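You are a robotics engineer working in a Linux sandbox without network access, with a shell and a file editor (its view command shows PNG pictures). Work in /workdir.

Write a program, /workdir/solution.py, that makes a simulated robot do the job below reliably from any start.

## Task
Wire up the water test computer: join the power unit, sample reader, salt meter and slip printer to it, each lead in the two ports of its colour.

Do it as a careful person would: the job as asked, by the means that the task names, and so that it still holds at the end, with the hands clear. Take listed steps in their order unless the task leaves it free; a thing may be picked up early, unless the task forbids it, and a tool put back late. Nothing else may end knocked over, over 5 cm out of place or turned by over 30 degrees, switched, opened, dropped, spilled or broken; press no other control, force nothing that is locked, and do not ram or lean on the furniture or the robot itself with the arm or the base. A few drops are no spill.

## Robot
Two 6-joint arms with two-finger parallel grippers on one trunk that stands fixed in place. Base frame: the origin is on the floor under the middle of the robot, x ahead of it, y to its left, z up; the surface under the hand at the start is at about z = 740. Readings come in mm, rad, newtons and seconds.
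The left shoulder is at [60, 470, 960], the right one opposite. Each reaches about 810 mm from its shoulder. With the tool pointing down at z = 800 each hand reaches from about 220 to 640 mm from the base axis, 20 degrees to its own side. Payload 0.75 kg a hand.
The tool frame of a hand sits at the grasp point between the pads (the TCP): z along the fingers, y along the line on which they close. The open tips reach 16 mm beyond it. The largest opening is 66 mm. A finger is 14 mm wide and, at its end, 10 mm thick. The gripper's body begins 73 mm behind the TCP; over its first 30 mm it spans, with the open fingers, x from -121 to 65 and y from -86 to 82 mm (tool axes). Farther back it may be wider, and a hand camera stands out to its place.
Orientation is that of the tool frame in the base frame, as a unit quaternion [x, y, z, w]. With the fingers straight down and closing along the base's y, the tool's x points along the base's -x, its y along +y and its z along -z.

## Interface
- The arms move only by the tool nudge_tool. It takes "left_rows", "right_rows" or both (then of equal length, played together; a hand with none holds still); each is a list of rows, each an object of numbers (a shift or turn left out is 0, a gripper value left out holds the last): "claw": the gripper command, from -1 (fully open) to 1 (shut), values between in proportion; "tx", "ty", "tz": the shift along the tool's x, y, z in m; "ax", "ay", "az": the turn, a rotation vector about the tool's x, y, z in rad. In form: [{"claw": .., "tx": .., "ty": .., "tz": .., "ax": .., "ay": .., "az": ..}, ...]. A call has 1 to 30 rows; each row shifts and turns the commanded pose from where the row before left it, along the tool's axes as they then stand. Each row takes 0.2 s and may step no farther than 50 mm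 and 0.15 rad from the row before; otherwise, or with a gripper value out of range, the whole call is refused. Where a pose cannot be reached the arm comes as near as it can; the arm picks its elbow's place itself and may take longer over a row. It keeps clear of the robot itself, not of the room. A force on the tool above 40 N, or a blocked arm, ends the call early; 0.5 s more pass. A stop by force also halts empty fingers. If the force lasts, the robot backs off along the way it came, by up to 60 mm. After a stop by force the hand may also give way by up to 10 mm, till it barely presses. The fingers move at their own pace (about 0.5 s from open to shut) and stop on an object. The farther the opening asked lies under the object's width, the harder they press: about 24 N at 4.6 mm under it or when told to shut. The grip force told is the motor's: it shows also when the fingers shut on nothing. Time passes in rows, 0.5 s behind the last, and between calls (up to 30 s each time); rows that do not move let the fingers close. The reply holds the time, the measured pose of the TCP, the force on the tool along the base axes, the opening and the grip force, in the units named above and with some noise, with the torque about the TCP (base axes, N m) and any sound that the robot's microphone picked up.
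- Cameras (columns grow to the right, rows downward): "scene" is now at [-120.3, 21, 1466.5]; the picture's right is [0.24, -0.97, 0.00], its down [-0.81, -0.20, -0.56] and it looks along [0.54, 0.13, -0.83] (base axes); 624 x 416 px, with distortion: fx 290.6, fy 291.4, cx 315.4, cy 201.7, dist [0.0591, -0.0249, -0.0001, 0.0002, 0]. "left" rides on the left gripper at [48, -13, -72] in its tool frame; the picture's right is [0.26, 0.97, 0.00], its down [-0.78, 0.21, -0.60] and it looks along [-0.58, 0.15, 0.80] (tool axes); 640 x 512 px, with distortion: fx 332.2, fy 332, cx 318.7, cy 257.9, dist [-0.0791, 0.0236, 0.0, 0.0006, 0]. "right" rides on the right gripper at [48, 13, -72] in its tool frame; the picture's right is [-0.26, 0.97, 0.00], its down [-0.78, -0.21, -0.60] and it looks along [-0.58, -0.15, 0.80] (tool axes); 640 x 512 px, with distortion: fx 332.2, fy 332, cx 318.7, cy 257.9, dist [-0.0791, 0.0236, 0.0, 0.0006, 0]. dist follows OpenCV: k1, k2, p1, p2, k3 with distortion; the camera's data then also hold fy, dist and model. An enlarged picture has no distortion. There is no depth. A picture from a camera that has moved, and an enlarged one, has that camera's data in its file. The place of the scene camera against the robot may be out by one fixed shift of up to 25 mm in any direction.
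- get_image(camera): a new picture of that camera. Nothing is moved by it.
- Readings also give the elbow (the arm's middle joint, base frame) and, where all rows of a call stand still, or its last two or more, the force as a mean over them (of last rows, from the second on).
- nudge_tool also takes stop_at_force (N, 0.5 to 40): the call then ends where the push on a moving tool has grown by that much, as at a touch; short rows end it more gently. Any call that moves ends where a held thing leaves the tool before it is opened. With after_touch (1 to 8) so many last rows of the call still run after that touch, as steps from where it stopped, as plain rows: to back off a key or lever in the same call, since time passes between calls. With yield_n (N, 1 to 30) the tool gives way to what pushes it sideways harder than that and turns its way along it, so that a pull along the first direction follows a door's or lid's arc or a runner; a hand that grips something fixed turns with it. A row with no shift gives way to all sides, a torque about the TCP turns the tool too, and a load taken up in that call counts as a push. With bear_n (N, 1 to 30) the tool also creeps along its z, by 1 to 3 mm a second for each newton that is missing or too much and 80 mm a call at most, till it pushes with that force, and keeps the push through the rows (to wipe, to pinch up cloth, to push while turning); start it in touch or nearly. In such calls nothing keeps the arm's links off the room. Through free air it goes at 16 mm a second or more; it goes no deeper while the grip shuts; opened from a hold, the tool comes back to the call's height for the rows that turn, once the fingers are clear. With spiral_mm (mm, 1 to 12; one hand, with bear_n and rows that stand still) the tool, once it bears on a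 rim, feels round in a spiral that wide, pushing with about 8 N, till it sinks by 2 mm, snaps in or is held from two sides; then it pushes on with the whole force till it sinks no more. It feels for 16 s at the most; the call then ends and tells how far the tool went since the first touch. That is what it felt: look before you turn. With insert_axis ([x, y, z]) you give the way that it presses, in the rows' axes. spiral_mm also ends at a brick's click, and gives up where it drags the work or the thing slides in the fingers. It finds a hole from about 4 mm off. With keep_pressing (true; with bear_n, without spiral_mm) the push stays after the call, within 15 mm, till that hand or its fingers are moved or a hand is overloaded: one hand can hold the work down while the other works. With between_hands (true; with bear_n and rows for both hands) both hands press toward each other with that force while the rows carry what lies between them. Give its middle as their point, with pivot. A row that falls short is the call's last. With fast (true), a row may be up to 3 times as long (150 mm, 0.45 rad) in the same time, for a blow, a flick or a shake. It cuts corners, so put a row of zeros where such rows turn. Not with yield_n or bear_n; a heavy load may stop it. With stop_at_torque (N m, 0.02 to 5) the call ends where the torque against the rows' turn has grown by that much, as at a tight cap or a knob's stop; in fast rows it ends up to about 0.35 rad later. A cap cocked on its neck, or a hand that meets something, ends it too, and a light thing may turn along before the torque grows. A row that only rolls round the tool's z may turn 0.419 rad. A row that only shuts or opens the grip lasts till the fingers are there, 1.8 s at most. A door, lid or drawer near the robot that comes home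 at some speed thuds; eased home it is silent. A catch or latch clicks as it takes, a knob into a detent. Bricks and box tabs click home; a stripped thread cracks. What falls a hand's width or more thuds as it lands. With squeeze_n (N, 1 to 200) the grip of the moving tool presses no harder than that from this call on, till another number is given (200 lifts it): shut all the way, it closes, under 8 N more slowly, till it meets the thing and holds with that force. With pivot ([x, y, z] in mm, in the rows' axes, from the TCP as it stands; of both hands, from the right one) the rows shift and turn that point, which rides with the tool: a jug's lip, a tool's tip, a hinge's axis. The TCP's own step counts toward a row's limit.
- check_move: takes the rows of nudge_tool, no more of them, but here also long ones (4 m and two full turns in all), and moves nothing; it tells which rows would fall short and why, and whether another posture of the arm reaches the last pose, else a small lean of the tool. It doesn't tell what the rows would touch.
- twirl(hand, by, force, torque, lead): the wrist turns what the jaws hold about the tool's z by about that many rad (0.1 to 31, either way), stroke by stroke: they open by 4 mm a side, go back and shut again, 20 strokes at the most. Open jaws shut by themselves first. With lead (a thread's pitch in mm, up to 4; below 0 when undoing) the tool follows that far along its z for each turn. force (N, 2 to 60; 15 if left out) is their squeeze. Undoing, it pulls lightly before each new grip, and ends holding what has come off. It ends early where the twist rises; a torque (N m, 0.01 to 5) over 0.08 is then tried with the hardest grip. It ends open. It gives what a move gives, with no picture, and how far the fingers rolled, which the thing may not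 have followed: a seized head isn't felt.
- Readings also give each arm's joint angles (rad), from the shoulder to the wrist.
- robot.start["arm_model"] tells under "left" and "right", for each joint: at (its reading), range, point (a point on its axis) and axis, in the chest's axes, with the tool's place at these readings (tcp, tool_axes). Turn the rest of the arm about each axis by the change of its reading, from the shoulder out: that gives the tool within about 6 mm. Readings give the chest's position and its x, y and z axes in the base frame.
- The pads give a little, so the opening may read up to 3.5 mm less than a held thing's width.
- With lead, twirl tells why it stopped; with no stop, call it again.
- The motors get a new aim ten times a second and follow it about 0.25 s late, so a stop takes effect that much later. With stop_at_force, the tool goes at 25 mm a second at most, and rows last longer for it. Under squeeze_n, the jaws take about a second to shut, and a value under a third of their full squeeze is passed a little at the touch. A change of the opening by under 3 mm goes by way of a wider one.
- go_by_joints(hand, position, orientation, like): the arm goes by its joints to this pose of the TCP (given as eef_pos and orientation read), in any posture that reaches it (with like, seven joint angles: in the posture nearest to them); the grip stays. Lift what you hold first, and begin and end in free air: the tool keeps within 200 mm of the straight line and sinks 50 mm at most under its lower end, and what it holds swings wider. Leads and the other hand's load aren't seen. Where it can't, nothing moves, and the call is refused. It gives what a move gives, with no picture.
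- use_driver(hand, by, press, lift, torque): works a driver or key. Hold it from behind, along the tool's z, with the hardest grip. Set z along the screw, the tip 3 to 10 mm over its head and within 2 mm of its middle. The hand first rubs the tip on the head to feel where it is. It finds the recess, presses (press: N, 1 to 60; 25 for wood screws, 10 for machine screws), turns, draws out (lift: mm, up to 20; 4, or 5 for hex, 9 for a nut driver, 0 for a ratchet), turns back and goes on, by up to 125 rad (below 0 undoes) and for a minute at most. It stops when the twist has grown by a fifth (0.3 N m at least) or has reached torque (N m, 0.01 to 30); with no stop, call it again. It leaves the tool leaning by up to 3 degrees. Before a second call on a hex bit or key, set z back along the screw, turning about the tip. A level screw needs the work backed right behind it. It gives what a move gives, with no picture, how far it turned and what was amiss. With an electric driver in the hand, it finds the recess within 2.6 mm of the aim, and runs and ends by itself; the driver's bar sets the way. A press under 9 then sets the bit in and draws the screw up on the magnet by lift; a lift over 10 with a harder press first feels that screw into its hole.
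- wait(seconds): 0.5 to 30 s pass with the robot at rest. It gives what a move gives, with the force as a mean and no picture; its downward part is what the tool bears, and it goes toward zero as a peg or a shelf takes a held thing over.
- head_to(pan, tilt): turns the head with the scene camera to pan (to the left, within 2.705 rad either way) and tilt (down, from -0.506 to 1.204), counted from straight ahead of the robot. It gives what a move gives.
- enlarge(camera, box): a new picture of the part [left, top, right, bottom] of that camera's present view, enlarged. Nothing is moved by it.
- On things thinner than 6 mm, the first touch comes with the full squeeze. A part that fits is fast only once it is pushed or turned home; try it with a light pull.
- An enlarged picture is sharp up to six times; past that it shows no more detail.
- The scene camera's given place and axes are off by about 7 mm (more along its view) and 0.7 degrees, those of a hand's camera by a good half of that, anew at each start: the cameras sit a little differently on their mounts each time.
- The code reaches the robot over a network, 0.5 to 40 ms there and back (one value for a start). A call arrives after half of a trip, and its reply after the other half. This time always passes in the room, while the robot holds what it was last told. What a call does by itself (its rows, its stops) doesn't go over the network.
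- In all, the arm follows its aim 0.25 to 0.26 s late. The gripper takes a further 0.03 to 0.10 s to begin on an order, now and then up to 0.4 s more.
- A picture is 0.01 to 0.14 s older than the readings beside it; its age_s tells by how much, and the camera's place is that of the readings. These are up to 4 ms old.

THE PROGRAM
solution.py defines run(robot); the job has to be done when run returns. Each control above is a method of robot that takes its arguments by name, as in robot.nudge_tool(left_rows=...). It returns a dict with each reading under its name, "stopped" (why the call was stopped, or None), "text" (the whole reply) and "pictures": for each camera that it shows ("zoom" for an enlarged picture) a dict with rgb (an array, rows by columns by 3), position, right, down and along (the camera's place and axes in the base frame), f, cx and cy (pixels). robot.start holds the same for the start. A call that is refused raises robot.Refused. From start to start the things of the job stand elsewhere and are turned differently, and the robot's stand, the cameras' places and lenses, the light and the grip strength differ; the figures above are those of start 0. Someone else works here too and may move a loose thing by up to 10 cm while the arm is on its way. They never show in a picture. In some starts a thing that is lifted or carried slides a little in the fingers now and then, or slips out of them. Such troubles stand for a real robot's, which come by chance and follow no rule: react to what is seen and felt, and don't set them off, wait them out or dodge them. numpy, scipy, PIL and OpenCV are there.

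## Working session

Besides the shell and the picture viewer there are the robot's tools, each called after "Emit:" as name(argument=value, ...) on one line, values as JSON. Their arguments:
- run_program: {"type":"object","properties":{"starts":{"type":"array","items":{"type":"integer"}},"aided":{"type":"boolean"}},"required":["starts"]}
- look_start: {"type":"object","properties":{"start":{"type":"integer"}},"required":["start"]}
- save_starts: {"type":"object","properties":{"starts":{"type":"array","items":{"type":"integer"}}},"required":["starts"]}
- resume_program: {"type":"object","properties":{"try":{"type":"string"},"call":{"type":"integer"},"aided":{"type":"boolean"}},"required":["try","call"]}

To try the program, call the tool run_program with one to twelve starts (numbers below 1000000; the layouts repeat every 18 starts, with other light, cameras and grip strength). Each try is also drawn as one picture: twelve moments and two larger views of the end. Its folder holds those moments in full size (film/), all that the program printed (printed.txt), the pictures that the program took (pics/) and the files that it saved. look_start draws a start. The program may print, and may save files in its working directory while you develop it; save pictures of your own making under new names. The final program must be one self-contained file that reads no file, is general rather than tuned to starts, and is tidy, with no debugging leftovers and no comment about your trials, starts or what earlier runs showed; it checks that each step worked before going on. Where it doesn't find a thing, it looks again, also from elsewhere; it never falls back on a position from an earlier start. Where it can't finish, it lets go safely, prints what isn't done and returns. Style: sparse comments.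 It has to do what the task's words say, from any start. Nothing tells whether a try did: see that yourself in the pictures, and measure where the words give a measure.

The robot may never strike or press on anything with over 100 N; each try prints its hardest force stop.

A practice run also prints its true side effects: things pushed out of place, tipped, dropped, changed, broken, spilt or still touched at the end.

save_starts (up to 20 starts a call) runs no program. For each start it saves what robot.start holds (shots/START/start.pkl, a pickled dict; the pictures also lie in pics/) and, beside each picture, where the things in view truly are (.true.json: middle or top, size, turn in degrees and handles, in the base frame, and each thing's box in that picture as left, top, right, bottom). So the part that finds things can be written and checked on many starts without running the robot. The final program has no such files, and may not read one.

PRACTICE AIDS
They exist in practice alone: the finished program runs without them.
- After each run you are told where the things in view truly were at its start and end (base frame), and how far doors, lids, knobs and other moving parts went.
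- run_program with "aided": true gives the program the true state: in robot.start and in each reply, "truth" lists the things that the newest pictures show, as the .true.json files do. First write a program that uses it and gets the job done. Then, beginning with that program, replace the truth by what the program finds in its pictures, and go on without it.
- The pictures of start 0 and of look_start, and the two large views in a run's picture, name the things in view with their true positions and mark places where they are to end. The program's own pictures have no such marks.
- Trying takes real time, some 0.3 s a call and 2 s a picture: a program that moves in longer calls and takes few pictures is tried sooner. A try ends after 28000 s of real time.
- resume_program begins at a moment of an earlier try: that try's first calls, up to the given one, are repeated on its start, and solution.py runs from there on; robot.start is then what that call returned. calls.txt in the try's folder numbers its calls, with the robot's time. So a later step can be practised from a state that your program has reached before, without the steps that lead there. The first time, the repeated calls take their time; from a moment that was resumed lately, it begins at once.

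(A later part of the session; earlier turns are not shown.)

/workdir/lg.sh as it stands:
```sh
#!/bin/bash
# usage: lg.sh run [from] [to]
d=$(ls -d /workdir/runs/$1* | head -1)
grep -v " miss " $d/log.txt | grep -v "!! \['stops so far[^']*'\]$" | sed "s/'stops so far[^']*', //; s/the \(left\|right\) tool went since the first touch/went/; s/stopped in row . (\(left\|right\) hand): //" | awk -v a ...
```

```bash
cd /workdir; cat src/b_vision.py
```

```text
class View:
    """An enlarged (undistorted) picture, white-balanced, with the camera's pose."""

    def __init__(self, picture, camera=None):
        self.f = picture["f"]
        self.centre = np.array([picture["cx"], picture["cy"]])
        self.given = pose(picture["position"], Rotation.from_matrix(
            np.column_stack([picture["right"], picture["down"], picture["along"]])).as_matrix())
        self.camera = self.given if camera is None else camera
        rgb = cv2.GaussianBlur(picture["rgb"].astype(np.float32), (0, 0), 1.0)
        sample = rgb[::4, ::4].reshape(-1, 3) + 1
        sample = sample[sample.mean(1) > np.percentile(sample.mean(1), 30)]
        chroma = np.log(sample[:, ::2] / sample[:, 1:2])
        cast = np.median(chroma, 0)
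        for width in (0.3, 0.15, 0.1):
            near = np.linalg.norm(chroma - cast, axis=1) < width
            cast = np.median(chroma[near], 0) if near.any() else cast
        self.rgb = rgb / np.exp([cast[0], 0, cast[1]]).astype(np.float32)
        self.grey = self.rgb.mean(2)
        self.size = np.array(self.grey.shape[::-1])
        self.hidden = np.zeros(self.grey.shape, np.uint8)

    def project(self, points):
        c = apply(inv(self.camera), points)
        return c[..., :2] / np.maximum(c[..., 2:], 1) * self.f + self.centre

    def scale(self, points):
        """Pixels per mm at these points."""
        return self.f / np.maximum(apply(inv(self.camera), points)[..., 2], 1)

    def ray(self, pixels):
        flat = (np.asarray(pixels, float) - self.centre) / self.f
        return np.concatenate([flat, np.ones_like(flat[..., :1])], -1) @ self.camera[:3, :3].T

    def at_height(self, pixels, z):
        ray, eye = self.ray(pixels), self.camera[:3, 3]
        return eye + ray * (z - eye[2]) / np.minimum(ray[..., 2:], -1e-3)

    def shows(self, pixels):
        inside = np.all((pixels > 3) & (pixels < self.size - 4), -1)
        return inside & (sample_at(self.hidden, pixels) == 0)

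    def hide_fingers(self, tool, width):
        for side in (-1, 1):
            c = finger(side, width)
            pixels = self.project(apply(tool, np.vstack([c[:4], c[:4] + 1.5 * (c[4:] - c[:4])])))
            cv2.fillConvexPoly(self.hidden, cv2.convexHull(pixels.astype(np.int32)), 255)
        margin = int(1.0 * self.scale(tool[:3, 3])) | 1
        self.hidden = cv2.dilate(self.hidden, np.ones((margin, margin), np.uint8))

    def hide_plug(self, T, colour):
        for solid in plug_solids(self, T, colour):
            outline = cv2.convexHull(self.project(apply(T, solid)).astype(np.int32))
            cv2.fillConvexPoly(self.hidden, outline, 255)
            cv2.polylines(self.hidden, [outline], True, 255, int(1.6 * self.scale(T[:3, 3])) + 1)

    def tint(self, colour):
        """An image that is high on that colour and falls off at its edge."""
        r, g, b = np.moveaxis(self.rgb, -1, 0)
        if colour == "black":
            return -self.grey
        return {"red": r - np.maximum(g, b), "blue": b - np.maximum(r, g) / 2 - r / 2,
                "yellow": np.minimum(r, g) - b}[colour]

    def likeness(self, colour, dark=0.69):
        """From 0 to 1, how much each pixel looks like a lead of that colour."""
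        if colour != "black":
            return np.clip((self.tint(colour) / (self.rgb.max(2) + 15) - 0.12) / 0.2, 0, 1)
        small = cv2.resize(self.grey, None, fx=0.125, fy=0.125, interpolation=cv2.INTER_AREA)
        span = int(np.clip(self.scale(self.at_height(self.size / 2, TABLE)) * 6, 5, 41)) | 1
        ground = ndimage.grey_closing(np.pad(small, span), span)[span:-span, span:-span]
        ground = cv2.resize(ndimage.grey_erosion(ground, 3), tuple(self.size), interpolation=cv2.INTER_LINEAR)
        dull = np.clip((0.35 - np.ptp(self.rgb, axis=2) / (self.rgb.max(2) + 15)) / 0.1, 0, 1)
        return np.clip((dark - self.grey / (ground + 1)) / 0.14, 0, 1) * dull


def sample_at(image, pixels):
    pixels = np.asarray(pixels)
    return ndimage.map_coordinates(image, [pixels[..., 1], pixels[..., 0]], order=1, mode="nearest")


def finger(side, width):
    return (FINGER + [0, width / 2, 0]) * [1, side, 1]


def find_edges(image, pixels, normals, reach):
    """Offset along each normal to where the image falls most steeply, and by how much it falls."""
    steps = np.arange(-np.ceil(reach) - 2, np.ceil(reach) + 2.1, 0.5)
    profile = sample_at(image, pixels[:, None] + steps[None, :, None] * normals[:, None])
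    fall, steps = profile[:, :-6] - profile[:, 6:], steps[3:-3]
    best = np.argmax((fall * np.exp(-0.5 * (steps / (1.2 * reach)) ** 2))[:, 1:-1], 1) + 1
    rows = np.arange(len(best))
    for _ in range(3):
        climb = (fall[rows, best + 1] > fall[rows, best]).astype(int) - (fall[rows, best - 1] > fall[rows, best])
        best = np.clip(best + climb, 1, len(steps) - 2)
    a, b, c = (fall[rows, best + k] for k in (-1, 0, 1))
    peak = (b >= a) & (b >= c)
    return steps[best] + np.clip(0.25 * (c - a) / np.maximum(2 * b - a - c, 1e-6), -0.5, 0.5), b * peak


class Fit:
    """A pose moved till a model's outlines lie on the picture's edges.

    parts holds (view, image, outline); outline(view, pose) gives model points and their outward
    image normals. prior is the expected pose, spread its doubt in mm and degrees along its own axes.
    """

    def __init__(self, start, parts, spread, reaches=(3, 2, 1.2, 0.8, 0.5, 0.5), prior=None):
        prior = start if prior is None else prior
        pull = 1 / np.r_[spread[:3], np.radians(spread[3:])]
        self.pose, self.count, self.support, self.doubt = start, 0, 0.0, np.array(spread, float)
        for reach in reaches:
            slopes, gaps, weights = (np.concatenate(x) for x in zip(*(self.measure(*p, reach) for p in parts)))
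            if len(gaps) < 8:
                self.count, self.support = 0, 0.0
                return
            off, step = to_vector(inv(prior) @ self.pose), np.zeros(6)
            for tolerance in reach * np.array([0.6, 0.4, 0.3, 0.2, 0.2]):
                w = weights / (1 + ((gaps - slopes @ step) / tolerance) ** 2) ** 2 / (0.1 + 0.3 * reach) ** 2
                system = slopes.T @ (slopes * w[:, None]) + np.diag(pull ** 2)
                step = np.linalg.solve(system, slopes.T @ (w * gaps) - pull ** 2 * off)
            self.pose = self.pose @ from_vector(step)
        self.count = len(gaps)
        self.support = float(np.mean((weights > 0.25) * np.exp(-0.5 * ((gaps - slopes @ step) / 0.25) ** 2)))
        self.doubt = np.sqrt(np.diag(np.linalg.inv(system))) * np.repeat([1, np.degrees(1)], 3)

    def measure(self, view, image, outline, reach):
        points, normals = outline(view, self.pose)
        seen = view.shows(view.project(apply(self.pose, points)))
        points, normals = points[seen], normals[seen]
        if len(points) < 3:
            return np.zeros((0, 6)), np.zeros(0), np.zeros(0)
        pixels = view.project(apply(self.pose, points))
        scale = view.scale(apply(self.pose, points).mean(0))
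        offsets, strengths = find_edges(image, pixels, normals, max(reach * scale, 1.5))
        moved = [view.project(apply(self.pose @ from_vector(1e-4 * e), points)) - pixels for e in np.eye(6)]
        slopes = np.column_stack([np.sum(m * normals, 1) for m in moved]) / 1e-4
        weights = np.clip(strengths / max(0.5 * np.percentile(strengths, 70), 6), 0, 1) ** 2
        weights *= view.shows(pixels + offsets[:, None] * normals)
        return slopes / scale, offsets / scale, weights


def along_edges(view, T, edges, inside, spacing=1.0):
    """Points along straight model edges, with image normals that point away from the point inside."""
    points, normals = [], []
    for a, b in edges:
        count = max(1, int(round(np.linalg.norm(b - a) / spacing)))
        pa, pb, pc = view.project(apply(T, [a, b, inside]))
        normal = unit((pb - pa)[::-1] * [1, -1])
        points.append(a + (b - a) * (np.arange(count)[:, None] + 0.5) / count)
        normals.append(np.tile(normal * np.sign(normal @ (pa - pc)), (count, 1)))
    return np.vstack(points), np.vstack(normals)


def finger_outline(width):
    def outline(view, T):
        found = []
        for side in (-1, 1):
            c = finger(side, width)
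            edges = [(c[0], c[2]), (c[1], c[1] + 0.6 * (c[5] - c[1])), (c[2], c[2] + 0.6 * (c[6] - c[2]))]
            if side * inv(T)[1] @ view.camera[:, 3] < width / 2 - 3:
                edges.append((c[0], c[1]))
            found.append(along_edges(view, T, edges, c[[0, 1, 2, 5, 6]].mean(0)))
        return tuple(np.vstack(x) for x in zip(*found))
    return outline


def plug_solids(view, T, colour):
    """Point clouds whose hulls are the body, the boot, the lead's first stretch and the pin."""
    eye = unit(apply(inv(T), view.camera[:3, 3]))
    across = unit(np.cross(eye, [0.8, 0.6, 0]))
    ball = ring(12) @ np.array([across, np.cross(eye, across)]) * BODY_ROUND
    body = (corners(BODY - BODY_ROUND)[:, None] + ball).reshape(-1, 3)
    boot, lead = (np.vstack([np.column_stack([np.full(12, x), ring(12) * r]) for x, r in ends])
                  for ends in (BOOT, ((BOOT[1][0], 3.5), (-45, 4.0))))
    length, wide, high = PIN[colour]
    return body, boot, lead, corners((length / 2, wide, high)) + [BODY[0] + length / 2, 0, 0]


def hull(pixels):
    return cv2.convexHull(pixels.astype(np.float32), returnPoints=False).ravel()


def plug_outline(colour):
    def outline(view, T):
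        solids = plug_solids(view, T, colour)
        pixels = [view.project(apply(T, s)) for s in solids]
        orders = [hull(p) for p in pixels]
        margin = 0.6 * view.scale(T[:3, 3])
        from_front = apply(inv(T), view.camera[:3, 3])[0] > BODY[0]
        found = []
        for k in (0, 1):
            loop = solids[k][orders[k]]
            edges = [(a, b) for a, b in zip(loop, np.roll(loop, 1, 0)) if np.linalg.norm(a - b) > 0.5]
            points, normals = along_edges(view, T, edges, loop.mean(0))
            keep = np.ones(len(points), bool)
            for other in (1 - k, 2, 3)[:2 + from_front]:
                shape = pixels[other][orders[other]].astype(np.float32)
                keep &= [cv2.pointPolygonTest(shape, tuple(p), True) < -margin
                         for p in view.project(apply(T, points))]
            found.append((points[keep], normals[keep]))
        return tuple(np.vstack(x) for x in zip(*found))
    return outline


def oval_outline(wide, high, count):
    def outline(view, T):
        points = np.column_stack([np.zeros(count), ring(count) * [wide, high]])
        pixels = view.project(apply(T, points))
        normals = unit((np.roll(pixels, 1, 0) - np.roll(pixels, -1, 0))[:, ::-1] * [1, -1])
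        return points, normals * np.sign(np.sum(normals * (pixels - pixels.mean(0)), 1))[:, None]
    return outline


def hole_outline(colour):
    wide, high = HOLE[colour]
    if colour not in FLAT_PINS:
        return oval_outline(wide, high, 24)
    edges = [(np.array([0, -wide + 0.7, s * high]), np.array([0, wide - 0.7, s * high])) for s in (-1, 1)]
    edges += [(np.array([0, s * wide, -high + 0.7]), np.array([0, s * wide, high - 0.7])) for s in (-1, 1)]
    return lambda view, T: along_edges(view, T, edges, np.zeros(3), 0.5)


def slide(T, parts, offsets):
    """Of the pose shifted by each of these offsets, the one whose outlines meet the most edge."""
    score = np.zeros(len(offsets))
    for view, image, outline in parts:
        points, normals = outline(view, T)
        blur = max(0.4 * view.scale(T[:3, 3]), 1)
        soft = cv2.GaussianBlur(image, (0, 0), blur)
        slopes = [cv2.Sobel(soft, cv2.CV_32F, *d, scale=blur / 8) for d in ((1, 0), (0, 1))]
        pixels = view.project(apply(T, points)[None] + offsets[:, None])
        seen = view.shows(pixels)
        gx, gy = (sample_at(s, pixels) for s in slopes)
        fall = -(gx * normals[:, 0] + gy * normals[:, 1])
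        score += np.sum(seen * np.maximum(fall, 0) ** 3 / (gx ** 2 + gy ** 2 + 1) / (np.abs(fall) + 4), 1)
    return pose(offsets[np.argmax(score)]) @ T


def grid(*spans):
    """All offsets within (reach, step) along each axis."""
    axes = [np.arange(-int(reach / step), int(reach / step) + 1) * step for reach, step in spans]
    return np.stack(np.meshgrid(*axes), -1).reshape(-1, len(spans)).astype(float)


def fit_mount(shots):
    """The hand camera's true place in the tool frame, from (view, opening) pictures of the fingers."""
    parts = [(view, -view.grey, finger_outline(width)) for view, width in shots]
    start = slide(np.eye(4), parts, grid((14, 1.4), (14, 1.4), (14, 1.4)))
    fit = Fit(start, parts, (10, 10, 10, 0.5, 0.5, 0.5), (2, 1.5, 1, 0.6, 0.5, 0.5), np.eye(4))
    return inv(fit.pose) @ shots[0][0].camera, fit.support


def plug_template(view, T, colour, zoom):
    """Weights round the plug's middle: positive on body, boot and lead, negative just outside."""
    size = int(44 * view.scale(T[:3, 3]) * zoom)
    middle = view.project(T[:3, 3])
    masks = np.zeros((5, 2 * size + 1, 2 * size + 1), np.uint8)
    core = corners((7, 1.3, 1.3)) + [BOOT[1][0] - 7, 0, 0]
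    for mask, solid in zip(masks, (*plug_solids(view, T, colour), core)):
        pixels = (view.project(apply(T, solid)) - middle) * zoom + size
        cv2.fillConvexPoly(mask, cv2.convexHull(np.round(pixels * 8).astype(np.int32)), 1, shift=3)
    body, boot, lead, pin, core = masks > 0
    gap = cv2.distanceTransform((~(body | boot)).astype(np.uint8), cv2.DIST_L2, 3) * 44 / size
    rim = (gap > 1) & (gap < 6) & ~lead & ~(pin & (colour == "black"))
    parts = ((0.72, body), (0.16, boot & ~body), (0.12, core & ~body & ~boot), (-0.9, rim))
    return sum(weight * mask / max(mask.sum(), 1) for weight, mask in parts).astype(np.float32)


def search_plugs(view, colour, allowed, spot=None, height=TABLE + BODY[2]):
    """Lying plugs of this colour at allowed places, as (score, pose), the best first."""
    scale = view.scale(view.at_height(view.size / 2, height) if spot is None else spot)
    zoom = min(1.0, 1.2 / scale)
    small, unknown = (cv2.resize(image.astype(np.float32), None, fx=zoom, fy=zoom, interpolation=cv2.INTER_AREA)
                      for image in (view.likeness(colour) * (view.hidden == 0), view.hidden > 0))
    mass = cv2.GaussianBlur(small, (0, 0), 5 * scale * zoom)
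    blob = mass - 0.6 * cv2.GaussianBlur(small, (0, 0), 16 * scale * zoom)
    peaks = np.argwhere((blob == ndimage.maximum_filter(blob, 11)) & (mass > 0.55))
    peaks = peaks[np.argsort(-blob[tuple(peaks.T)])][:, ::-1]
    places = view.at_height((peaks + 0.5) / zoom - 0.5, height)
    pad = int(150 * scale * zoom)
    padded = cv2.copyMakeBorder(small + 0.4 * unknown, pad, pad, pad, pad, cv2.BORDER_CONSTANT, value=0.4)

    def match(peak, place, yaw):
        template = plug_template(view, pose(place) @ turn(z=yaw), colour, zoom)
        play = 12
        low, high = peak + pad - len(template) // 2 - play, peak + pad + len(template) // 2 + play + 1
        scores = cv2.matchTemplate(padded[low[1]:high[1], low[0]:high[0]], template, cv2.TM_CCORR)
        _, score, _, at = cv2.minMaxLoc(scores)
        return score, pose(view.at_height((peak + at - play + 0.5) / zoom - 0.5, height)) @ turn(z=yaw)

    found = []
    for peak, place in [c for c in zip(peaks, places) if allowed(c[1]) and view.scale(c[1]) < 2.4 * scale][:8]:
        rough = max((match(peak, place, yaw) for yaw in range(0, 360, 15)), key=lambda m: m[0])[1]
        found.append(max((match(peak, place, heading(rough) + d) for d in range(-9, 10, 3)), key=lambda m: m[0]))
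    return distinct([f for f in found if f[0] > 0.4], 17)


def distinct(found, gap):
    kept = []
    for item in sorted(found, key=lambda f: -f[0]):
        if all(np.linalg.norm(item[1][:3, 3] - other[1][:3, 3]) > gap for other in kept):
            kept.append(item)
    return kept


def fit_plug(view, colour, guess, spread=(6, 6, 6, 4, 4, 10)):
    parts = [(view, view.tint(colour), plug_outline(colour))]
    return Fit(guess, parts, spread, (4, 3, 2, 1.2, 0.8, 0.5, 0.5))


def fit_held(view, colour, guess, search=False):
    """The plug between the pads, where it can only have slid and pitched."""
    parts = [(view, view.tint(colour), plug_outline(colour))]
    spread, reaches = (3, 0.7, 3, 1, 4, 1), (3, 2, 1.2, 0.8, 0.5, 0.5)
    best = Fit(guess, parts, spread, reaches)
    if search and best.support < 0.75:
        offsets = grid((12, 1), (0, 1), (9, 1)) @ guess[:3, :3].T
        fits = [Fit(slide(guess @ turn(y=pitch), parts, offsets), parts, spread, reaches[1:]) for pitch in range(-30, 31, 10)]
        best = max([best] + fits, key=lambda fit: fit.support * min(fit.count, 50))
    return best


def clutter_along(view, colour, plug, places, heights):
    """How many square mm of leads may be under or between the fingers at each of these places along a lying plug."""
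    masks = {c: view.likeness(c, 0.58) * (view.hidden == 0) for c in COLOURS}
    view.hide_plug(plug, colour)
    masks[colour] *= view.hidden == 0
    slabs = np.array([list(itertools.product(range(-6, 7), range(-15, 16), [z])) for z in heights], float)
    points = slabs + np.multiply.outer(places, [1, 0, 0])[:, None, None]
    return sample_at(np.max(list(masks.values()), 0), view.project(apply(plug, points))).sum(2).max(1)


def port_parts(view, colour):
    pale = -view.rgb.min(2)
    hole = pale if colour in ("black", "blue", "red") else -view.grey
    return [(view, pale, oval_outline(DISC, DISC, 90)), (view, hole, hole_outline(colour))]


def disc_likeness(view, colour):
    if colour != "black":
        return view.likeness(colour)
    dull = np.ptp(view.rgb, axis=2) < 0.3 * (view.rgb.max(2) + 15)
    return np.clip(2.2 - 3 * view.grey / np.percentile(view.grey, 85), 0, 1) * dull


def fit_port(view, colour, guess, reach, spread=(15, 15, 15, 5, 5, 6)):
    parts = port_parts(view, colour)
    sight = unit(guess[:3, 3] - view.camera[:3, 3])
    across = unit(np.cross(sight, [0, 0, 1]))
    offsets = grid((reach, 2.5), (reach, 1.0), (reach, 1.0)) @ [sight, across, np.cross(sight, across)]
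    start = slide(guess, [(view, parts[0][1], oval_outline(DISC, DISC, 36))], offsets)
    rough = Fit(start, parts[:1], spread, (1.5, 1, 0.7), guess)
    fit = Fit(rough.pose, parts, spread, (0.8, 0.6, 0.5, 0.5), guess)
    within = view.project(apply(fit.pose, np.column_stack([np.zeros(48), ring(48) * 11])))
    within = within[view.shows(within)]
    if fit.count < 30 or len(within) < 8 or np.mean(sample_at(disc_likeness(view, colour), within)) < 0.5:
        fit.support = 0.0
    return fit


def search_ports(view, colour):
    """Free ports of this colour on upright faces toward the robot, as (score, pose)."""
    height = TABLE + PORT_HEIGHT
    pale = view.rgb.min(2)
    inside = disc_likeness(view, colour)
    middle = view.at_height(view.size / 2, height)
    half = int(18 * view.scale(middle))

    def band(radius):
        mask = np.zeros((2 * half + 1, 2 * half + 1), np.float32)
        pixels = view.project(middle + np.column_stack([np.zeros(48), ring(48) * radius])) - view.project(middle)
        np.add.at(mask, tuple(np.clip(np.round(pixels + half).astype(int), 0, 2 * half).T[::-1]), 1 / 48)
        return mask

    response = cv2.filter2D(pale, -1, band(DISC + 0.7) - band(DISC - 3.5)) * cv2.filter2D(inside, -1, band(11))
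    peaks = np.argwhere((response == ndimage.maximum_filter(response, half)) & (response > 5))
    found = []
    for peak in sorted(peaks, key=lambda p: -response[tuple(p)])[:8]:
        guess = pose(view.at_height(peak[::-1], height))
        fit = Fit(guess, [(view, -pale, oval_outline(DISC - 0.4, DISC - 0.4, 48))], (25, 25, 25, 1, 1, 3), (3, 2, 1.5))
        points = np.column_stack([np.zeros(48), ring(48)])
        rim, within = (view.project(apply(fit.pose, points * r)) for r in (DISC + 0.6, DISC - 3.5))
        step = sample_at(pale, rim) - sample_at(pale, within)
        score = np.mean((step > max(0.35 * np.median(step), 12)) * sample_at(inside, within) * view.shows(rim))
        if score > 0.6:
            found.append((score + 0.2 * fit.support, pose(view.at_height(view.project(fit.pose[:3, 3]), height))))
    return found


def table_map(view, image):
    """The image as seen from straight above, on the points of MAP."""
    return cv2.remap((image * (view.hidden == 0)).astype(np.float32), view.project(MAP).astype(np.float32), None,
                     cv2.INTER_LINEAR)


def map_disc(width):
    return cv2.getStructuringElement(cv2.MORPH_ELLIPSE, (int(width / MAP_STEP) | 1,) * 2)


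def search_crossings(view, allowed):
    """Where one lead lies over another, as (upper colour, lower colour, place)."""
    maps = {colour: table_map(view, view.likeness(colour)) for colour in COLOURS}
    bulky = cv2.dilate(np.max([cv2.erode(m, map_disc(13)) for m in maps.values()], 0), map_disc(30)) > 0.6
    maps["black"] *= 1 - cv2.dilate(np.max([maps[colour] for colour in COLOURS[1:]], 0), map_disc(7))
    passes = {}
    for colour in COLOURS:
        thin = cv2.dilate(maps[colour] * allowed(MAP) * ~bulky, map_disc(4))
        passes[colour] = np.zeros(thin.shape, bool)
        for way, radii in itertools.product(ring(48)[:24], ((6, 9, 12, 15), (11, 14, 17, 20))):
            kernel = np.zeros((31, 31), np.uint8)
            kernel[tuple(np.round(15 + np.outer(np.r_[radii, np.negative(radii)], way) / MAP_STEP).astype(int).T)] = 1
            passes[colour] |= cv2.erode(thin, kernel, borderValue=0) > 0.7
    found = []
    for one, other in itertools.combinations(COLOURS, 2):
        hits = passes[one] & passes[other]
        labels, count = ndimage.label(cv2.dilate(hits.astype(np.uint8), map_disc(8)))
        for spot in (hits & (labels == k) for k in range(1, count + 1)):
            place = MAP[spot].mean(0)
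            if spot.sum() < 4 or np.ptp(MAP[spot], axis=0).max() > 22:
                continue
            tint = table_map(view, view.tint(other)) * (np.linalg.norm(MAP - place, axis=-1) < 16)
            pieces = np.bincount(ndimage.label(tint > 0.55 * tint.max(), np.ones((3, 3)))[0].ravel())[1:]
            found.append((one, other, place) if np.sum(pieces > 3) > 1 else (other, one, place))
    return found
```

```bash
cd /workdir; ls runs/016_start9 | head -20; grep -c . runs/016_start9/log.txt; grep -E "plan|SWEEP|TOW|TOPPLE|BACK OUT|CAME OUT|PORT MOVED|!!|grip|crossings" runs/016_start9/log.txt | cut -c1-190
```

```text
calls.txt
dbg
film
film.png
log.txt
pics
printed.txt
rec.pkl
solution.py
583
#34 p4 crossings (yellow, black)
#35 p4 plan the yellow port of the computer <489 59 747 y-6> left tilt 26.00 cost 7.36 spot <460 174 747 y0>
#42 p6 grip -1.00 0 17.00
#58 p8 crossings (black)
#59 p8 plan the black port of the computer <479 107 747 y29> left tilt 20.00 cost 0.04 spot None
#66 p10 grip -1.00 0 17.00
#84 p17 !! ['heard: snap']
#92 p17 plan the red port of the salt meter <457 -319 747 y9> right tilt 20.00 cost 0.08 spot None
#99 p19 grip 3.00 0 16.60
#120 p25 !! ['heard: snap']
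#128 p25 plan the blue port of the sample reader <413 495 747 y12> left tilt 14.00 cost 0.13 spot None
#135 p27 grip 1.00 0 16.90
#157 p33 !! ['heard: snap']
#165 p33 plan the black port of the power unit <405 243 747 y9> left tilt 20.00 cost 0.04 spot None
#172 p35 grip -1.00 0 16.90
#190 p41 !! ['heard: snap']
#198 p41 plan the yellow port of the computer <462 170 747 y15> left tilt 14.00 cost 15.09 spot <406 84 747 y18>
#205 p43 grip -7.00 0 18.20
#215 p45 grip -23.00 -6 16.80
#215 p45 TOW
#225 p47 grip -1.00 6 17.20
#236 p47 plan the yellow port of the computer <407 76 747 y15> right tilt 44.00 cost 8.27 spot None
#243 p49 grip -1.00 0 16.80
#268 p55 BACK OUT
#283 p59 !! ['heard: snap']
#291 p59 plan the blue port of the computer <448 340 747 y45> left tilt 32.00 cost 1.13 spot None
#295 p61 SWEEP
#301 p63 SWEEP
#312 p65 plan the blue port of the computer <399 378 752 y98> left tilt 32.00 cost 3.63 spot None
#318 p68 SWEEP
#327 p69 plan the blue port of the computer <399 378 752 y98> left tilt 32.00 cost 4.04 spot None
#333 p72 SWEEP
#344 p74 plan the red port of the computer <434 -155 747 y-36> right tilt 14.00 cost 6.98 spot <388 -42 747 y-18>
#351 p76 grip -17.00 0 16.90
#351 p76 TOW
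#361 p78 grip 5.00 0 16.90
#372 p78 plan the red port of the computer <387 -45 747 y-9> left tilt 26.00 cost 0.32 spot None
#380 p80 grip -1.00 0 17.10
#396 p86 !! ['heard: snap']
#404 p86 plan the yellow port of the slip printer <483 -97 747 y-15> right tilt 20.00 cost 0.04 spot None
#412 p88 grip -7.00 0 17.00
#433 p94 !! ['heard: snap']
#441 p94 plan the blue port of the computer <345 369 749 y140> left tilt -0.00 cost 14.39 spot <370 426 747 y-89>
#448 p96 grip -1.00 0 17.30
#458 p96 plan the blue port of the computer <362 421 747 y-155> left tilt -0.00 cost 14.42 spot <334 480 747 y89>
#466 p98 grip -3.00 0 17.30
#477 p98 plan the blue port of the computer <334 465 747 y159> left tilt -0.00 cost 14.47 spot <388 516 747 y89>
#484 p100 grip -1.00 0 16.90
#494 p100 plan the blue port of the computer <382 506 747 y132> left tilt -0.00 cost 14.32 spot <334 516 747 y89>
#501 p102 grip -1.00 0 16.90
#511 p102 plan the blue port of the computer <335 500 747 y147> left tilt -0.00 cost 14.47 spot <388 552 747 y89>
#518 p104 grip -1.00 0 17.10
#528 p104 plan the blue port of the computer <388 534 747 y129> left tilt -14.00 cost 13.60 spot <334 516 747 y89>
#535 p106 grip -1.00 0 16.60
#545 p106 plan the blue port of the computer <336 501 747 y144> left tilt -0.00 cost 14.46 spot <388 552 747 y89>
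#552 p108 grip -1.00 0 16.90
#562 p108 plan the blue port of the computer <388 534 747 y126> left tilt 26.00 cost 13.39 spot None
#571 p111 grip 3.00 0 16.80
#591 p117 !! ['stopped in row 4 (left hand): the force on the tool passed its limit at 40 N (the readings are from after the stop)']
#591 p117 BACK OUT
#604 p120 !! ['stopped in row 15 (left hand): the force on the tool passed its limit at 40 N (the readings are from after the stop)']
#604 p120 BACK OUT
#622 p123 !! ['stopped in row 3 (left hand): the force on the tool passed its limit at 40 N (the readings are from after the stop)']
#622 p123 BACK OUT
#635 p126 !! ['stopped in row 10 (left hand): the force on the tool passed its limit at 40 N (the readings are from after the stop)']
#635 p126 BACK OUT
#648 p126 plan the blue port of the computer <441 55 747 y-27> left tilt 32.00 cost 1.47 spot None
#657 p129 grip -1.00 0 14.10
#657 p129 TOPPLE
#666 p131 grip -1.00 0 13.80
#666 p131 TOPPLE
#675 p133 grip -1.00 0 13.80
#675 p133 TOPPLE
#684 p135 grip -1.00 0 14.00
#684 p135 TOPPLE
#694 p137 grip -1.00 0 14.00
#694 p137 TOPPLE
#703 p139 grip -1.00 0 14.00
#703 p139 TOPPLE
#712 p139 plan the blue port of the computer <442 77 747 y-33> left tilt 14.00 cost 7.89 spot <442 30 747 y0>
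#720 p141 grip -1.00 0 14.40
#720 p141 TOPPLE
#729 p143 grip -1.00 0 14.10
#729 p143 TOPPLE
#738 p145 grip -1.00 0 14.10
#738 p145 TOPPLE
#747 p147 grip -1.00 0 14.10
#747 p147 TOPPLE
#756 p149 grip -1.00 0 14.10
#756 p149 TOPPLE
#765 p151 grip -1.00 0 14.00
#765 p151 TOPPLE
#774 p151 plan the blue port of the computer <428 71 747 y-56> left tilt 32.00 cost 1.92 spot None
#783 p154 grip -1.00 0 14.40
#783 p154 TOPPLE
#792 p156 grip -1.00 0 0.00
#813 p162 plan the blue port of the computer <392 87 747 y-141> right tilt -26.00 cost 15.27 spot <334 84 747 y-89>
#820 p164 grip 3.00 0 0.00
#830 p166 grip -19.00 0 17.10
#830 p166 TOW
#841 p168 grip -11.00 0 16.90
#841 p168 TOW
#851 p170 grip -3.00 0 17.00
#863 p170 plan the blue port of the computer <326 89 747 y-126> left tilt 0.00 cost 17.70 spot <406 120 747 y18>
#870 p172 grip -1.00 0 17.10
#880 p172 plan the blue port of the computer <403 111 747 y-36> left tilt 14.00 cost 8.05 spot <460 156 747 y0>
#887 p174 grip -1.00 0 17.00
#898 p174 plan the blue port of the computer <459 151 747 y-9> left tilt 26.00 cost 8.65 spot <388 120 747 y0>
#905 p176 grip -1.00 0 16.90
#916 p176 plan the blue port of the computer <388 112 747 y-36> left tilt 14.00 cost 8.02 spot <334 84 747 y0>
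#923 p178 grip -1.00 0 16.70
#934 p178 plan the blue port of the computer <340 82 747 y-45> left tilt 0.00 cost 8.97 spot <406 120 747 y18>
#941 p180 grip -1.00 0 16.90
#952 p180 plan the blue port of the computer <406 115 747 y-3> left tilt 44.00 cost 3.24 spot None
#961 p183 grip -1.00 0 17.00
#983 p189 !! ['heard: snap']
```

View /workdir/runs/016_start9/film.png

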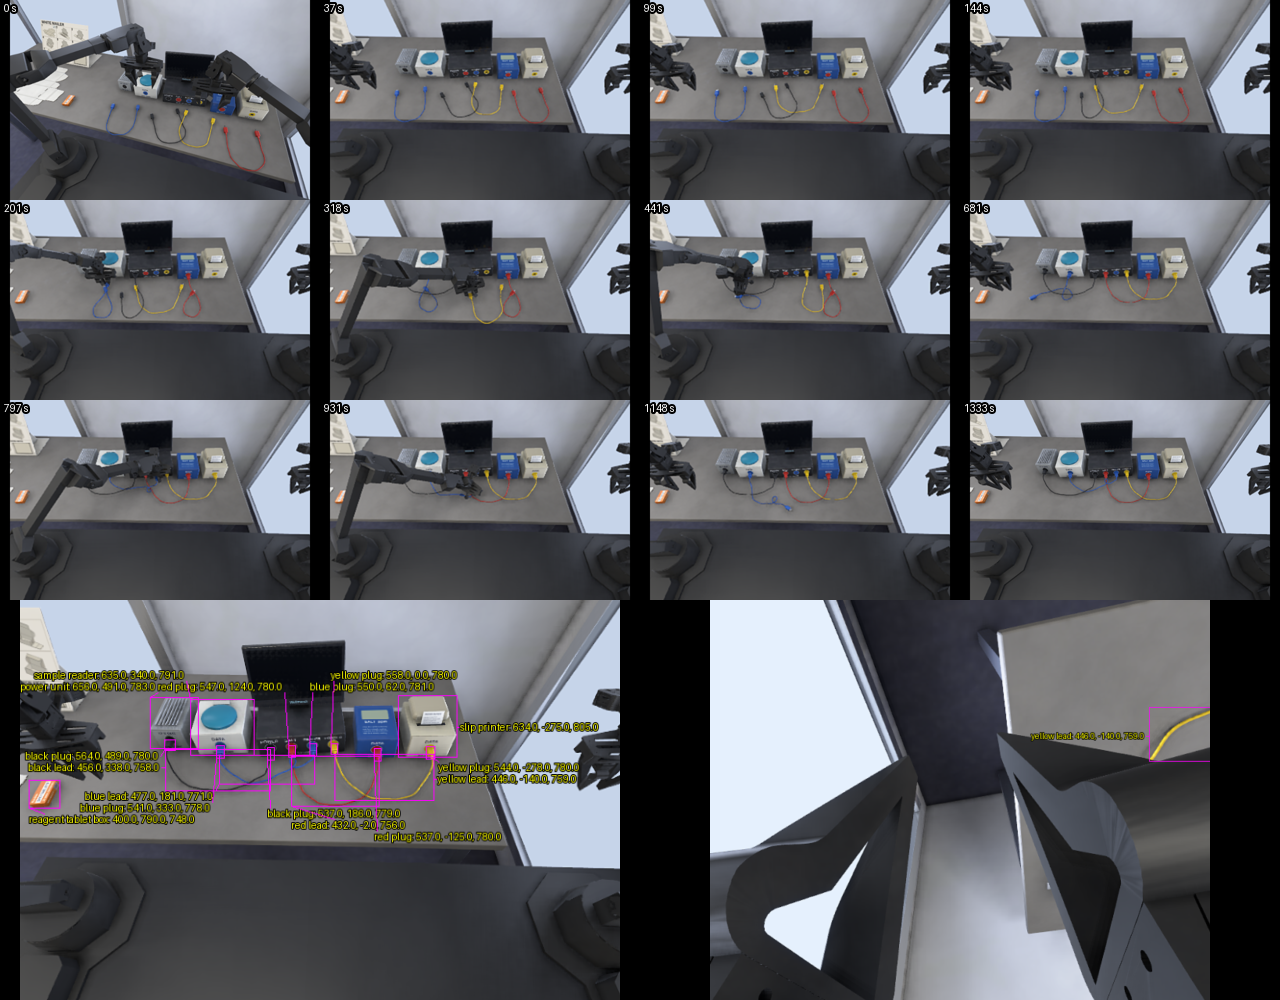

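```bash
cd /workdir; W=200 ./lg.sh 016 285 345; echo ...;  W=200 ./lg.sh 016 562 648
```

```text
#290 p59 loose blue ((0.87, <448 340 747 y45>))
#290 p59 loose red ((0.89, <434 -155 747 y-36>))
#290 p59 loose yellow ((0.98, <475 -96 747 y3>))
#291 p59 plan the blue port of the computer <448 340 747 y45> left tilt 32.00 cost 1.13 spot None
#293 p60 plug blue 0.89 0.81 [6.5 1.9 3.5 0.6 -1.1 -1.6]
#295 p61 plug2 [-0.8 -0.5 -0.0 0.7 -1.2 -0.0] 0.85 clutter True (70, 52, 65, 51, 56, 46, 45, 49, 40, 54, 48, 62, 55, 24, 4, 0)
#295 p61 SWEEP
#299 p62 plug blue 0.89 0.83 [11.6 15.7 1.2 1.3 0.6 16.5]
#301 p63 plug2 [0.1 1.2 -1.2 0.3 -1.3 -0.3] 0.87 clutter True (81, 79, 82, 75, 79, 77, 73, 39, 5, 0, 0, 0, 0, 0, 0, 0)
#301 p63 SWEEP
#306 p65 plug blue 0.78 0.67 [-13.5 47.9 1.1 -1.2 0.1 39.0]
Trouble: the blue plug lies otherwise than it seemed.
#311 p65 loose blue ((0.89, <399 378 752 y98>))
#311 p65 loose red ((0.89, <434 -155 747 y-36>))
#311 p65 loose yellow ((0.98, <475 -96 747 y3>))
#312 p65 plan the blue port of the computer <399 378 752 y98> left tilt 32.00 cost 3.63 spot None
#314 p66 register left [15.0 3.2 2.6] 0.87
#316 p67 plug blue 0.66 0.67 [-0.1 -1.4 -3.1 -1.2 0.2 0.1]
#318 p68 plug2 [-1.2 0.3 -0.4 -0.5 -1.7 -0.3] 0.70 clutter False (80, 97, 96, 97, 76, 66, 50, 54, 48, 33, 11, 2, 0, 0, 0, 0)
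#318 p68 SWEEP
#320 p69 plug blue 0.62 0.39 [-0.1 3.0 0.9 -0.7 -0.1 161.5]
Trouble: the left arm fell short.
#326 p69 loose blue ((0.89, <399 378 752 y98>))
#326 p69 loose red ((0.89, <434 -155 747 y-36>))
#326 p69 loose yellow ((0.98, <475 -96 747 y3>))
#327 p69 plan the blue port of the computer <399 378 752 y98> left tilt 32.00 cost 4.04 spot None
#329 p70 register left [15.8 3.4 3.0] 0.86
#331 p71 plug blue 0.67 0.68 [-0.4 -0.5 -3.6 -0.9 -0.3 0.1]
#333 p72 plug2 [-1.0 0.0 -0.4 -0.4 -1.7 -0.4] 0.68 clutter False (79, 97, 97, 97, 77, 66, 49, 55, 48, 34, 12, 2, 0, 0, 0, 0)
#333 p72 SWEEP
#338 p74 plug blue 0.97 0.94 [0.7 55.6 1.0 -1.4 0.2 42.2]
Trouble: the blue plug lies otherwise than it seemed.
#343 p74 loose blue ((0.96, <345 369 749 y140>), (0.42, <380 334 747 y-27>))
#343 p74 loose red ((0.89, <434 -155 747 y-36>))
#343 p74 loose yellow ((0.98, <475 -96 747 y3>))
#344 p74 plan the red port of the computer <434 -155 747 y-36> right tilt 14.00 cost 6.98 spot <388 -42 747 y-18>
...
#562 p108 plan the blue port of the computer <388 534 747 y126> left tilt 26.00 cost 13.39 spot None
#564 p109 register left [15.5 3.4 3.0] 0.86
#566 p110 plug blue 0.97 0.97 [7.2 -9.1 1.2 -1.5 1.3 -5.1]
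#568 p111 plug2 [-0.9 -0.3 -0.1 -0.8 0.9 -0.2] 0.98 clutter False (33, 26, 18, 16, 18, 15, 9, 3, 0, 0, 0, 0, 0, 0, 0, 0)
#571 p111 grip 3.00 0 16.80
#573 p112 held [-0.9 -0.1 -0.5 -0.2 -0.2 0.5] 0.97 62
#574 p113 port [-0.8 -1.3 1.0 0.1 -0.7 -0.3] 0.95 76
#576 p114 held [0.0 0.1 -0.1 -0.1 0.6 0.3] 0.98 63 0.42
#576 p114 near [-0.5 1.8 -1.0 1.4 0.1 -0.3] 0.89 105 tip [-19.9 -2.1 1.3 -1.6 -0.1 0.5]
#578 p115 held [-0.1 -0.0 0.3 0.0 -0.6 -0.1] 0.86 65 0.52
#578 p115 near [-1.3 0.3 0.2 0.2 0.9 0.2] 0.99 62 tip [-6.3 -1.8 -0.1 -0.3 -1.0 -0.1]
#580 p116 held [-0.1 -0.0 0.3 -0.0 -0.4 -0.1] 0.91 63 0.48
#580 p116 near [-0.3 0.6 -0.1 0.0 -0.1 0.0] 0.00 26 tip [-1.0 -0.8 0.3 0.1 -0.1 -0.2]
#581 p116 enter [1.4 -0.2 -0.3] [-19.3 20.1 3.1]
#582 p116 enter [1.7 -0.1 -0.3] [-8.1 6.4 2.9]
#583 p116 enter [2.2 -0.4 -0.4] [-25.6 25.0 4.5]
#584 p116 enter [2.1 -0.3 -0.5] [14.9 -19.5 -2.2]
#585 p116 enter [2.2 -0.2 -0.3] [3.6 -5.9 -6.1]
#586 p116 enter [3.4 0.1 -0.3] [-26.8 25.8 4.1]
#587 p116 enter [3.5 0.2 -0.4] [-10.5 6.5 6.9]
#588 p116 enter [3.3 0.3 -0.2] [-15.8 15.3 -7.8]
#589 p116 enter [4.9 0.4 -0.3] [-26.9 26.5 4.8]
#590 p117 held [-0.1 0.1 0.0 0.1 1.0 -0.0] 0.98 62 0.40
#590 p117 near [-0.4 0.6 -0.0 -0.0 -0.0 0.1] 0.00 23 tip [5.3 -0.1 -0.3 0.2 0.2 0.2]
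#591 p117 !! ['the force on the tool passed its limit at 40 N (the readings are from after the stop)']
#591 p117 BACK OUT
#594 p118 held [-0.1 0.1 -0.0 -0.0 1.5 0.2] 0.95 63 0.66
#594 p118 near [1.7 -0.1 -0.2 0.4 -0.8 0.1] 0.88 102 tip [-22.6 -0.3 3.7 -0.5 0.6 -0.2]
#596 p119 held [-0.2 0.0 0.3 0.1 0.4 -0.1] 0.86 62 0.26
#596 p119 near [-0.8 0.7 -0.1 -0.0 -0.1 0.2] 0.00 29 tip [-6.5 0.1 4.2 -0.1 0.1 -0.4]
#598 p120 held [-0.2 0.0 0.2 0.1 0.6 -0.2] 0.95 61 0.18
#598 p120 near [-1.1 0.7 -0.1 -0.0 -0.1 0.2] 0.00 25 tip [-0.9 -1.3 0.3 -0.3 0.0 -0.1]
#599 p120 enter [0.3 -0.7 -0.0] [-23.3 22.3 2.6]
#600 p120 enter [0.5 -0.7 -0.3] [-2.4 -3.2 7.3]
#601 p120 enter [0.3 -0.6 -0.1] [7.4 -12.8 -3.9]
#602 p120 enter [0.3 -0.5 0.3] [-13.7 13.6 -6.5]
#603 p120 enter [0.3 -0.5 0.2] [7.3 -12.4 -6.4]
#604 p120 !! ['stopped in row 15 (left hand): the force on the tool passed its limit at 40 N (the readings are from after the stop)']
#604 p120 BACK OUT
#607 p121 held [-0.0 0.1 -0.1 0.0 1.4 0.0] 0.98 62 0.67
#607 p121 near [-0.3 -0.2 0.1 0.1 0.1 -0.0] 0.88 101 tip [-21.5 -0.7 3.0 -0.5 -0.6 -0.0]
#609 p122 held [-0.2 0.0 0.3 0.1 0.2 -0.2] 0.85 62 0.28
#609 p122 near [-0.8 0.8 0.2 -0.0 -0.0 0.2] 0.00 28 tip [-6.9 -0.9 3.6 -0.3 -0.1 -0.1]
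#611 p123 held [-0.1 0.1 0.2 0.1 0.5 -0.3] 0.93 62 0.16
#611 p123 near [-0.8 0.8 0.0 -0.0 -0.1 0.1] 0.00 25 tip [0.2 -0.8 0.7 -0.0 0.4 -0.1]
#612 p123 enter [0.7 -0.2 -0.1] [-19.9 17.6 3.8]
#613 p123 enter [0.8 -0.2 -0.2] [-7.7 6.6 4.7]
#614 p123 enter [0.9 -0.2 -0.2] [-8.8 6.0 4.9]
#615 p123 enter [0.9 -0.1 -0.2] [-8.9 6.3 5.2]
#616 p123 enter [1.2 0.0 -0.1] [-22.5 22.4 2.5]
#617 p123 enter [2.0 -0.1 -0.1] [-24.5 24.4 4.2]
#618 p123 enter [2.6 0.0 -0.1] [-17.4 15.2 7.7]
#619 p123 enter [1.8 0.5 0.0] [-12.9 12.4 -8.7]
#620 p123 enter [2.2 0.4 -0.0] [-16.2 16.8 4.7]
#621 p123 enter [3.3 0.5 -0.2] [-25.0 23.8 8.6]
#622 p123 !! ['the force on the tool passed its limit at 40 N (the readings are from after the stop)']
#622 p123 BACK OUT
#625 p124 held [-0.1 0.1 0.0 0.0 1.6 0.1] 0.97 62 0.68
#625 p124 near [0.1 0.1 0.1 0.0 -0.1 0.1] 0.88 101 tip [-21.3 -0.3 3.6 -0.3 0.0 -0.1]
#627 p125 held [-0.2 0.0 0.3 0.1 0.3 -0.3] 0.87 62 0.29
#627 p125 near [-0.6 0.4 0.2 -0.0 -0.0 0.2] 0.00 28 tip [-6.3 -1.3 4.1 -0.2 -0.2 -0.2]
#629 p126 held [-0.2 0.1 0.2 0.0 0.5 -0.2] 0.96 61 0.17
#629 p126 near [-0.8 0.8 -0.2 -0.0 -0.0 0.1] 0.00 26 tip [-0.5 0.1 0.8 -0.2 -0.2 -0.2]
#630 p126 enter [0.7 -0.4 0.1] [-23.6 22.8 3.8]
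#631 p126 enter [0.8 -0.4 -0.1] [-23.7 22.4 6.3]
#632 p126 enter [0.8 -0.3 -0.0] [14.7 -19.9 -2.5]
#633 p126 enter [0.9 -0.3 0.1] [13.9 -18.3 -3.1]
#634 p126 enter [0.6 -0.1 0.5] [0.1 -2.7 -6.5]
#635 p126 !! ['stopped in row 10 (left hand): the force on the tool passed its limit at 40 N (the readings are from after the stop)']
#635 p126 BACK OUT
Trouble: the plug did not snap into the blue port of the computer.
#647 p126 loose blue ((0.95, <441 55 747 y-27>), (0.56, <413 133 747 y72>))
#648 p126 plan the blue port of the computer <441 55 747 y-27> left tilt 32.00 cost 1.47 spot None
```

```bash
cd /workdir; cat tiles.py mont.py; ls runs/016_start9/dbg | grep '^s' | tr '\n' ' '
```

```text
import pickle, sys, cv2, numpy as np, glob
run=sys.argv[1]; ims=[]
for n in sys.argv[4:]:
    p=pickle.load(open('%s/dbg/s%03d.pkl'%(run,int(n)),'rb'))
    im=(255*(p['rgb'][...,::-1]/255)**0.75).astype(np.uint8); im=cv2.resize(im,None,fx=float(sys.argv[3]),fy=float(sys.argv[3]),interpolation=cv2.INTER_AREA)
    cv2.putText(im,n,(3,15),0,0.5,(0,255,255)); ims.append(im)
c=int(sys.argv[2]); h,w=ims[0].shape[:2]; ims=[cv2.resize(i,(w,h)) for i in ims]
while len(ims)%c: ims.append(ims[0]*0)
cv2.imwrite('v/m.png',np.vstack([np.hstack(ims[i:i+c]) for i in range(0,len(ims),c)]))
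import sys, cv2, numpy as np
def mont(out, files, cols=2, scale=1.0, rot=False):
    ims=[cv2.imread(f) if isinstance(f,str) else f for f in files]
    H=max(i.shape[0] for i in ims); W=max(i.shape[1] for i in ims)
    ims=[cv2.copyMakeBorder(i,0,H-i.shape[0],0,W-i.shape[1],cv2.BORDER_CONSTANT) for i in ims]
    while len(ims)%cols: ims.append(np.zeros_like(ims[0]))
    m=np.vstack([np.hstack(ims[j:j+cols]) for j in range(0,len(ims),cols)])
    if scale!=1: m=cv2.resize(m,None,fx=scale,fy=scale,interpolation=cv2.INTER_AREA if scale<1 else cv2.INTER_CUBIC)
    cv2.imwrite(out,m)
if __name__=='__main__':
    mont('v/m.png',sys.argv[3:],int(sys.argv[1]),float(sys.argv[2]))
s017.pkl s018.pkl s019.pkl s026.pkl s027.pkl s028.pkl s050.pkl s051.pkl s052.pkl s089.pkl s090.pkl s091.pkl s125.pkl s126.pkl s127.pkl s162.pkl s163.pkl s164.pkl s195.pkl s196.pkl s197.pkl s233.pkl s234.pkl s235.pkl s288.pkl s289.pkl s290.pkl s309.pkl s310.pkl s311.pkl s324.pkl s325.pkl s326.pkl s341.pkl s342.pkl s343.pkl s369.pkl s370.pkl s371.pkl s401.pkl s402.pkl s403.pkl s438.pkl s439.pkl s440.pkl s455.pkl s456.pkl s457.pkl s474.pkl s475.pkl s476.pkl s491.pkl s492.pkl s493.pkl s508.pkl s509.pkl s510.pkl s525.pkl s526.pkl s527.pkl s542.pkl s543.pkl s544.pkl s559.pkl s560.pkl s561.pkl s645.pkl s646.pkl s647.pkl s709.pkl s710.pkl s711.pkl s771.pkl s772.pkl s773.pkl s800.pkl s801.pkl s802.pkl s859.pkl s860.pkl s861.pkl s877.pkl s878.pkl s879.pkl s895.pkl s896.pkl s897.pkl s913.pkl s914.pkl s915.pkl s931.pkl s932.pkl s933.pkl s949.pkl s950.pkl s951.pkl s988.pkl s989.pkl s990.pkl 
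```

```bash
cd /workdir; python3 tiles.py runs/016_start9 3 0.75 162 195 288 309 341 455 474 559 645 646 801 860
```

```text
(no output)
```

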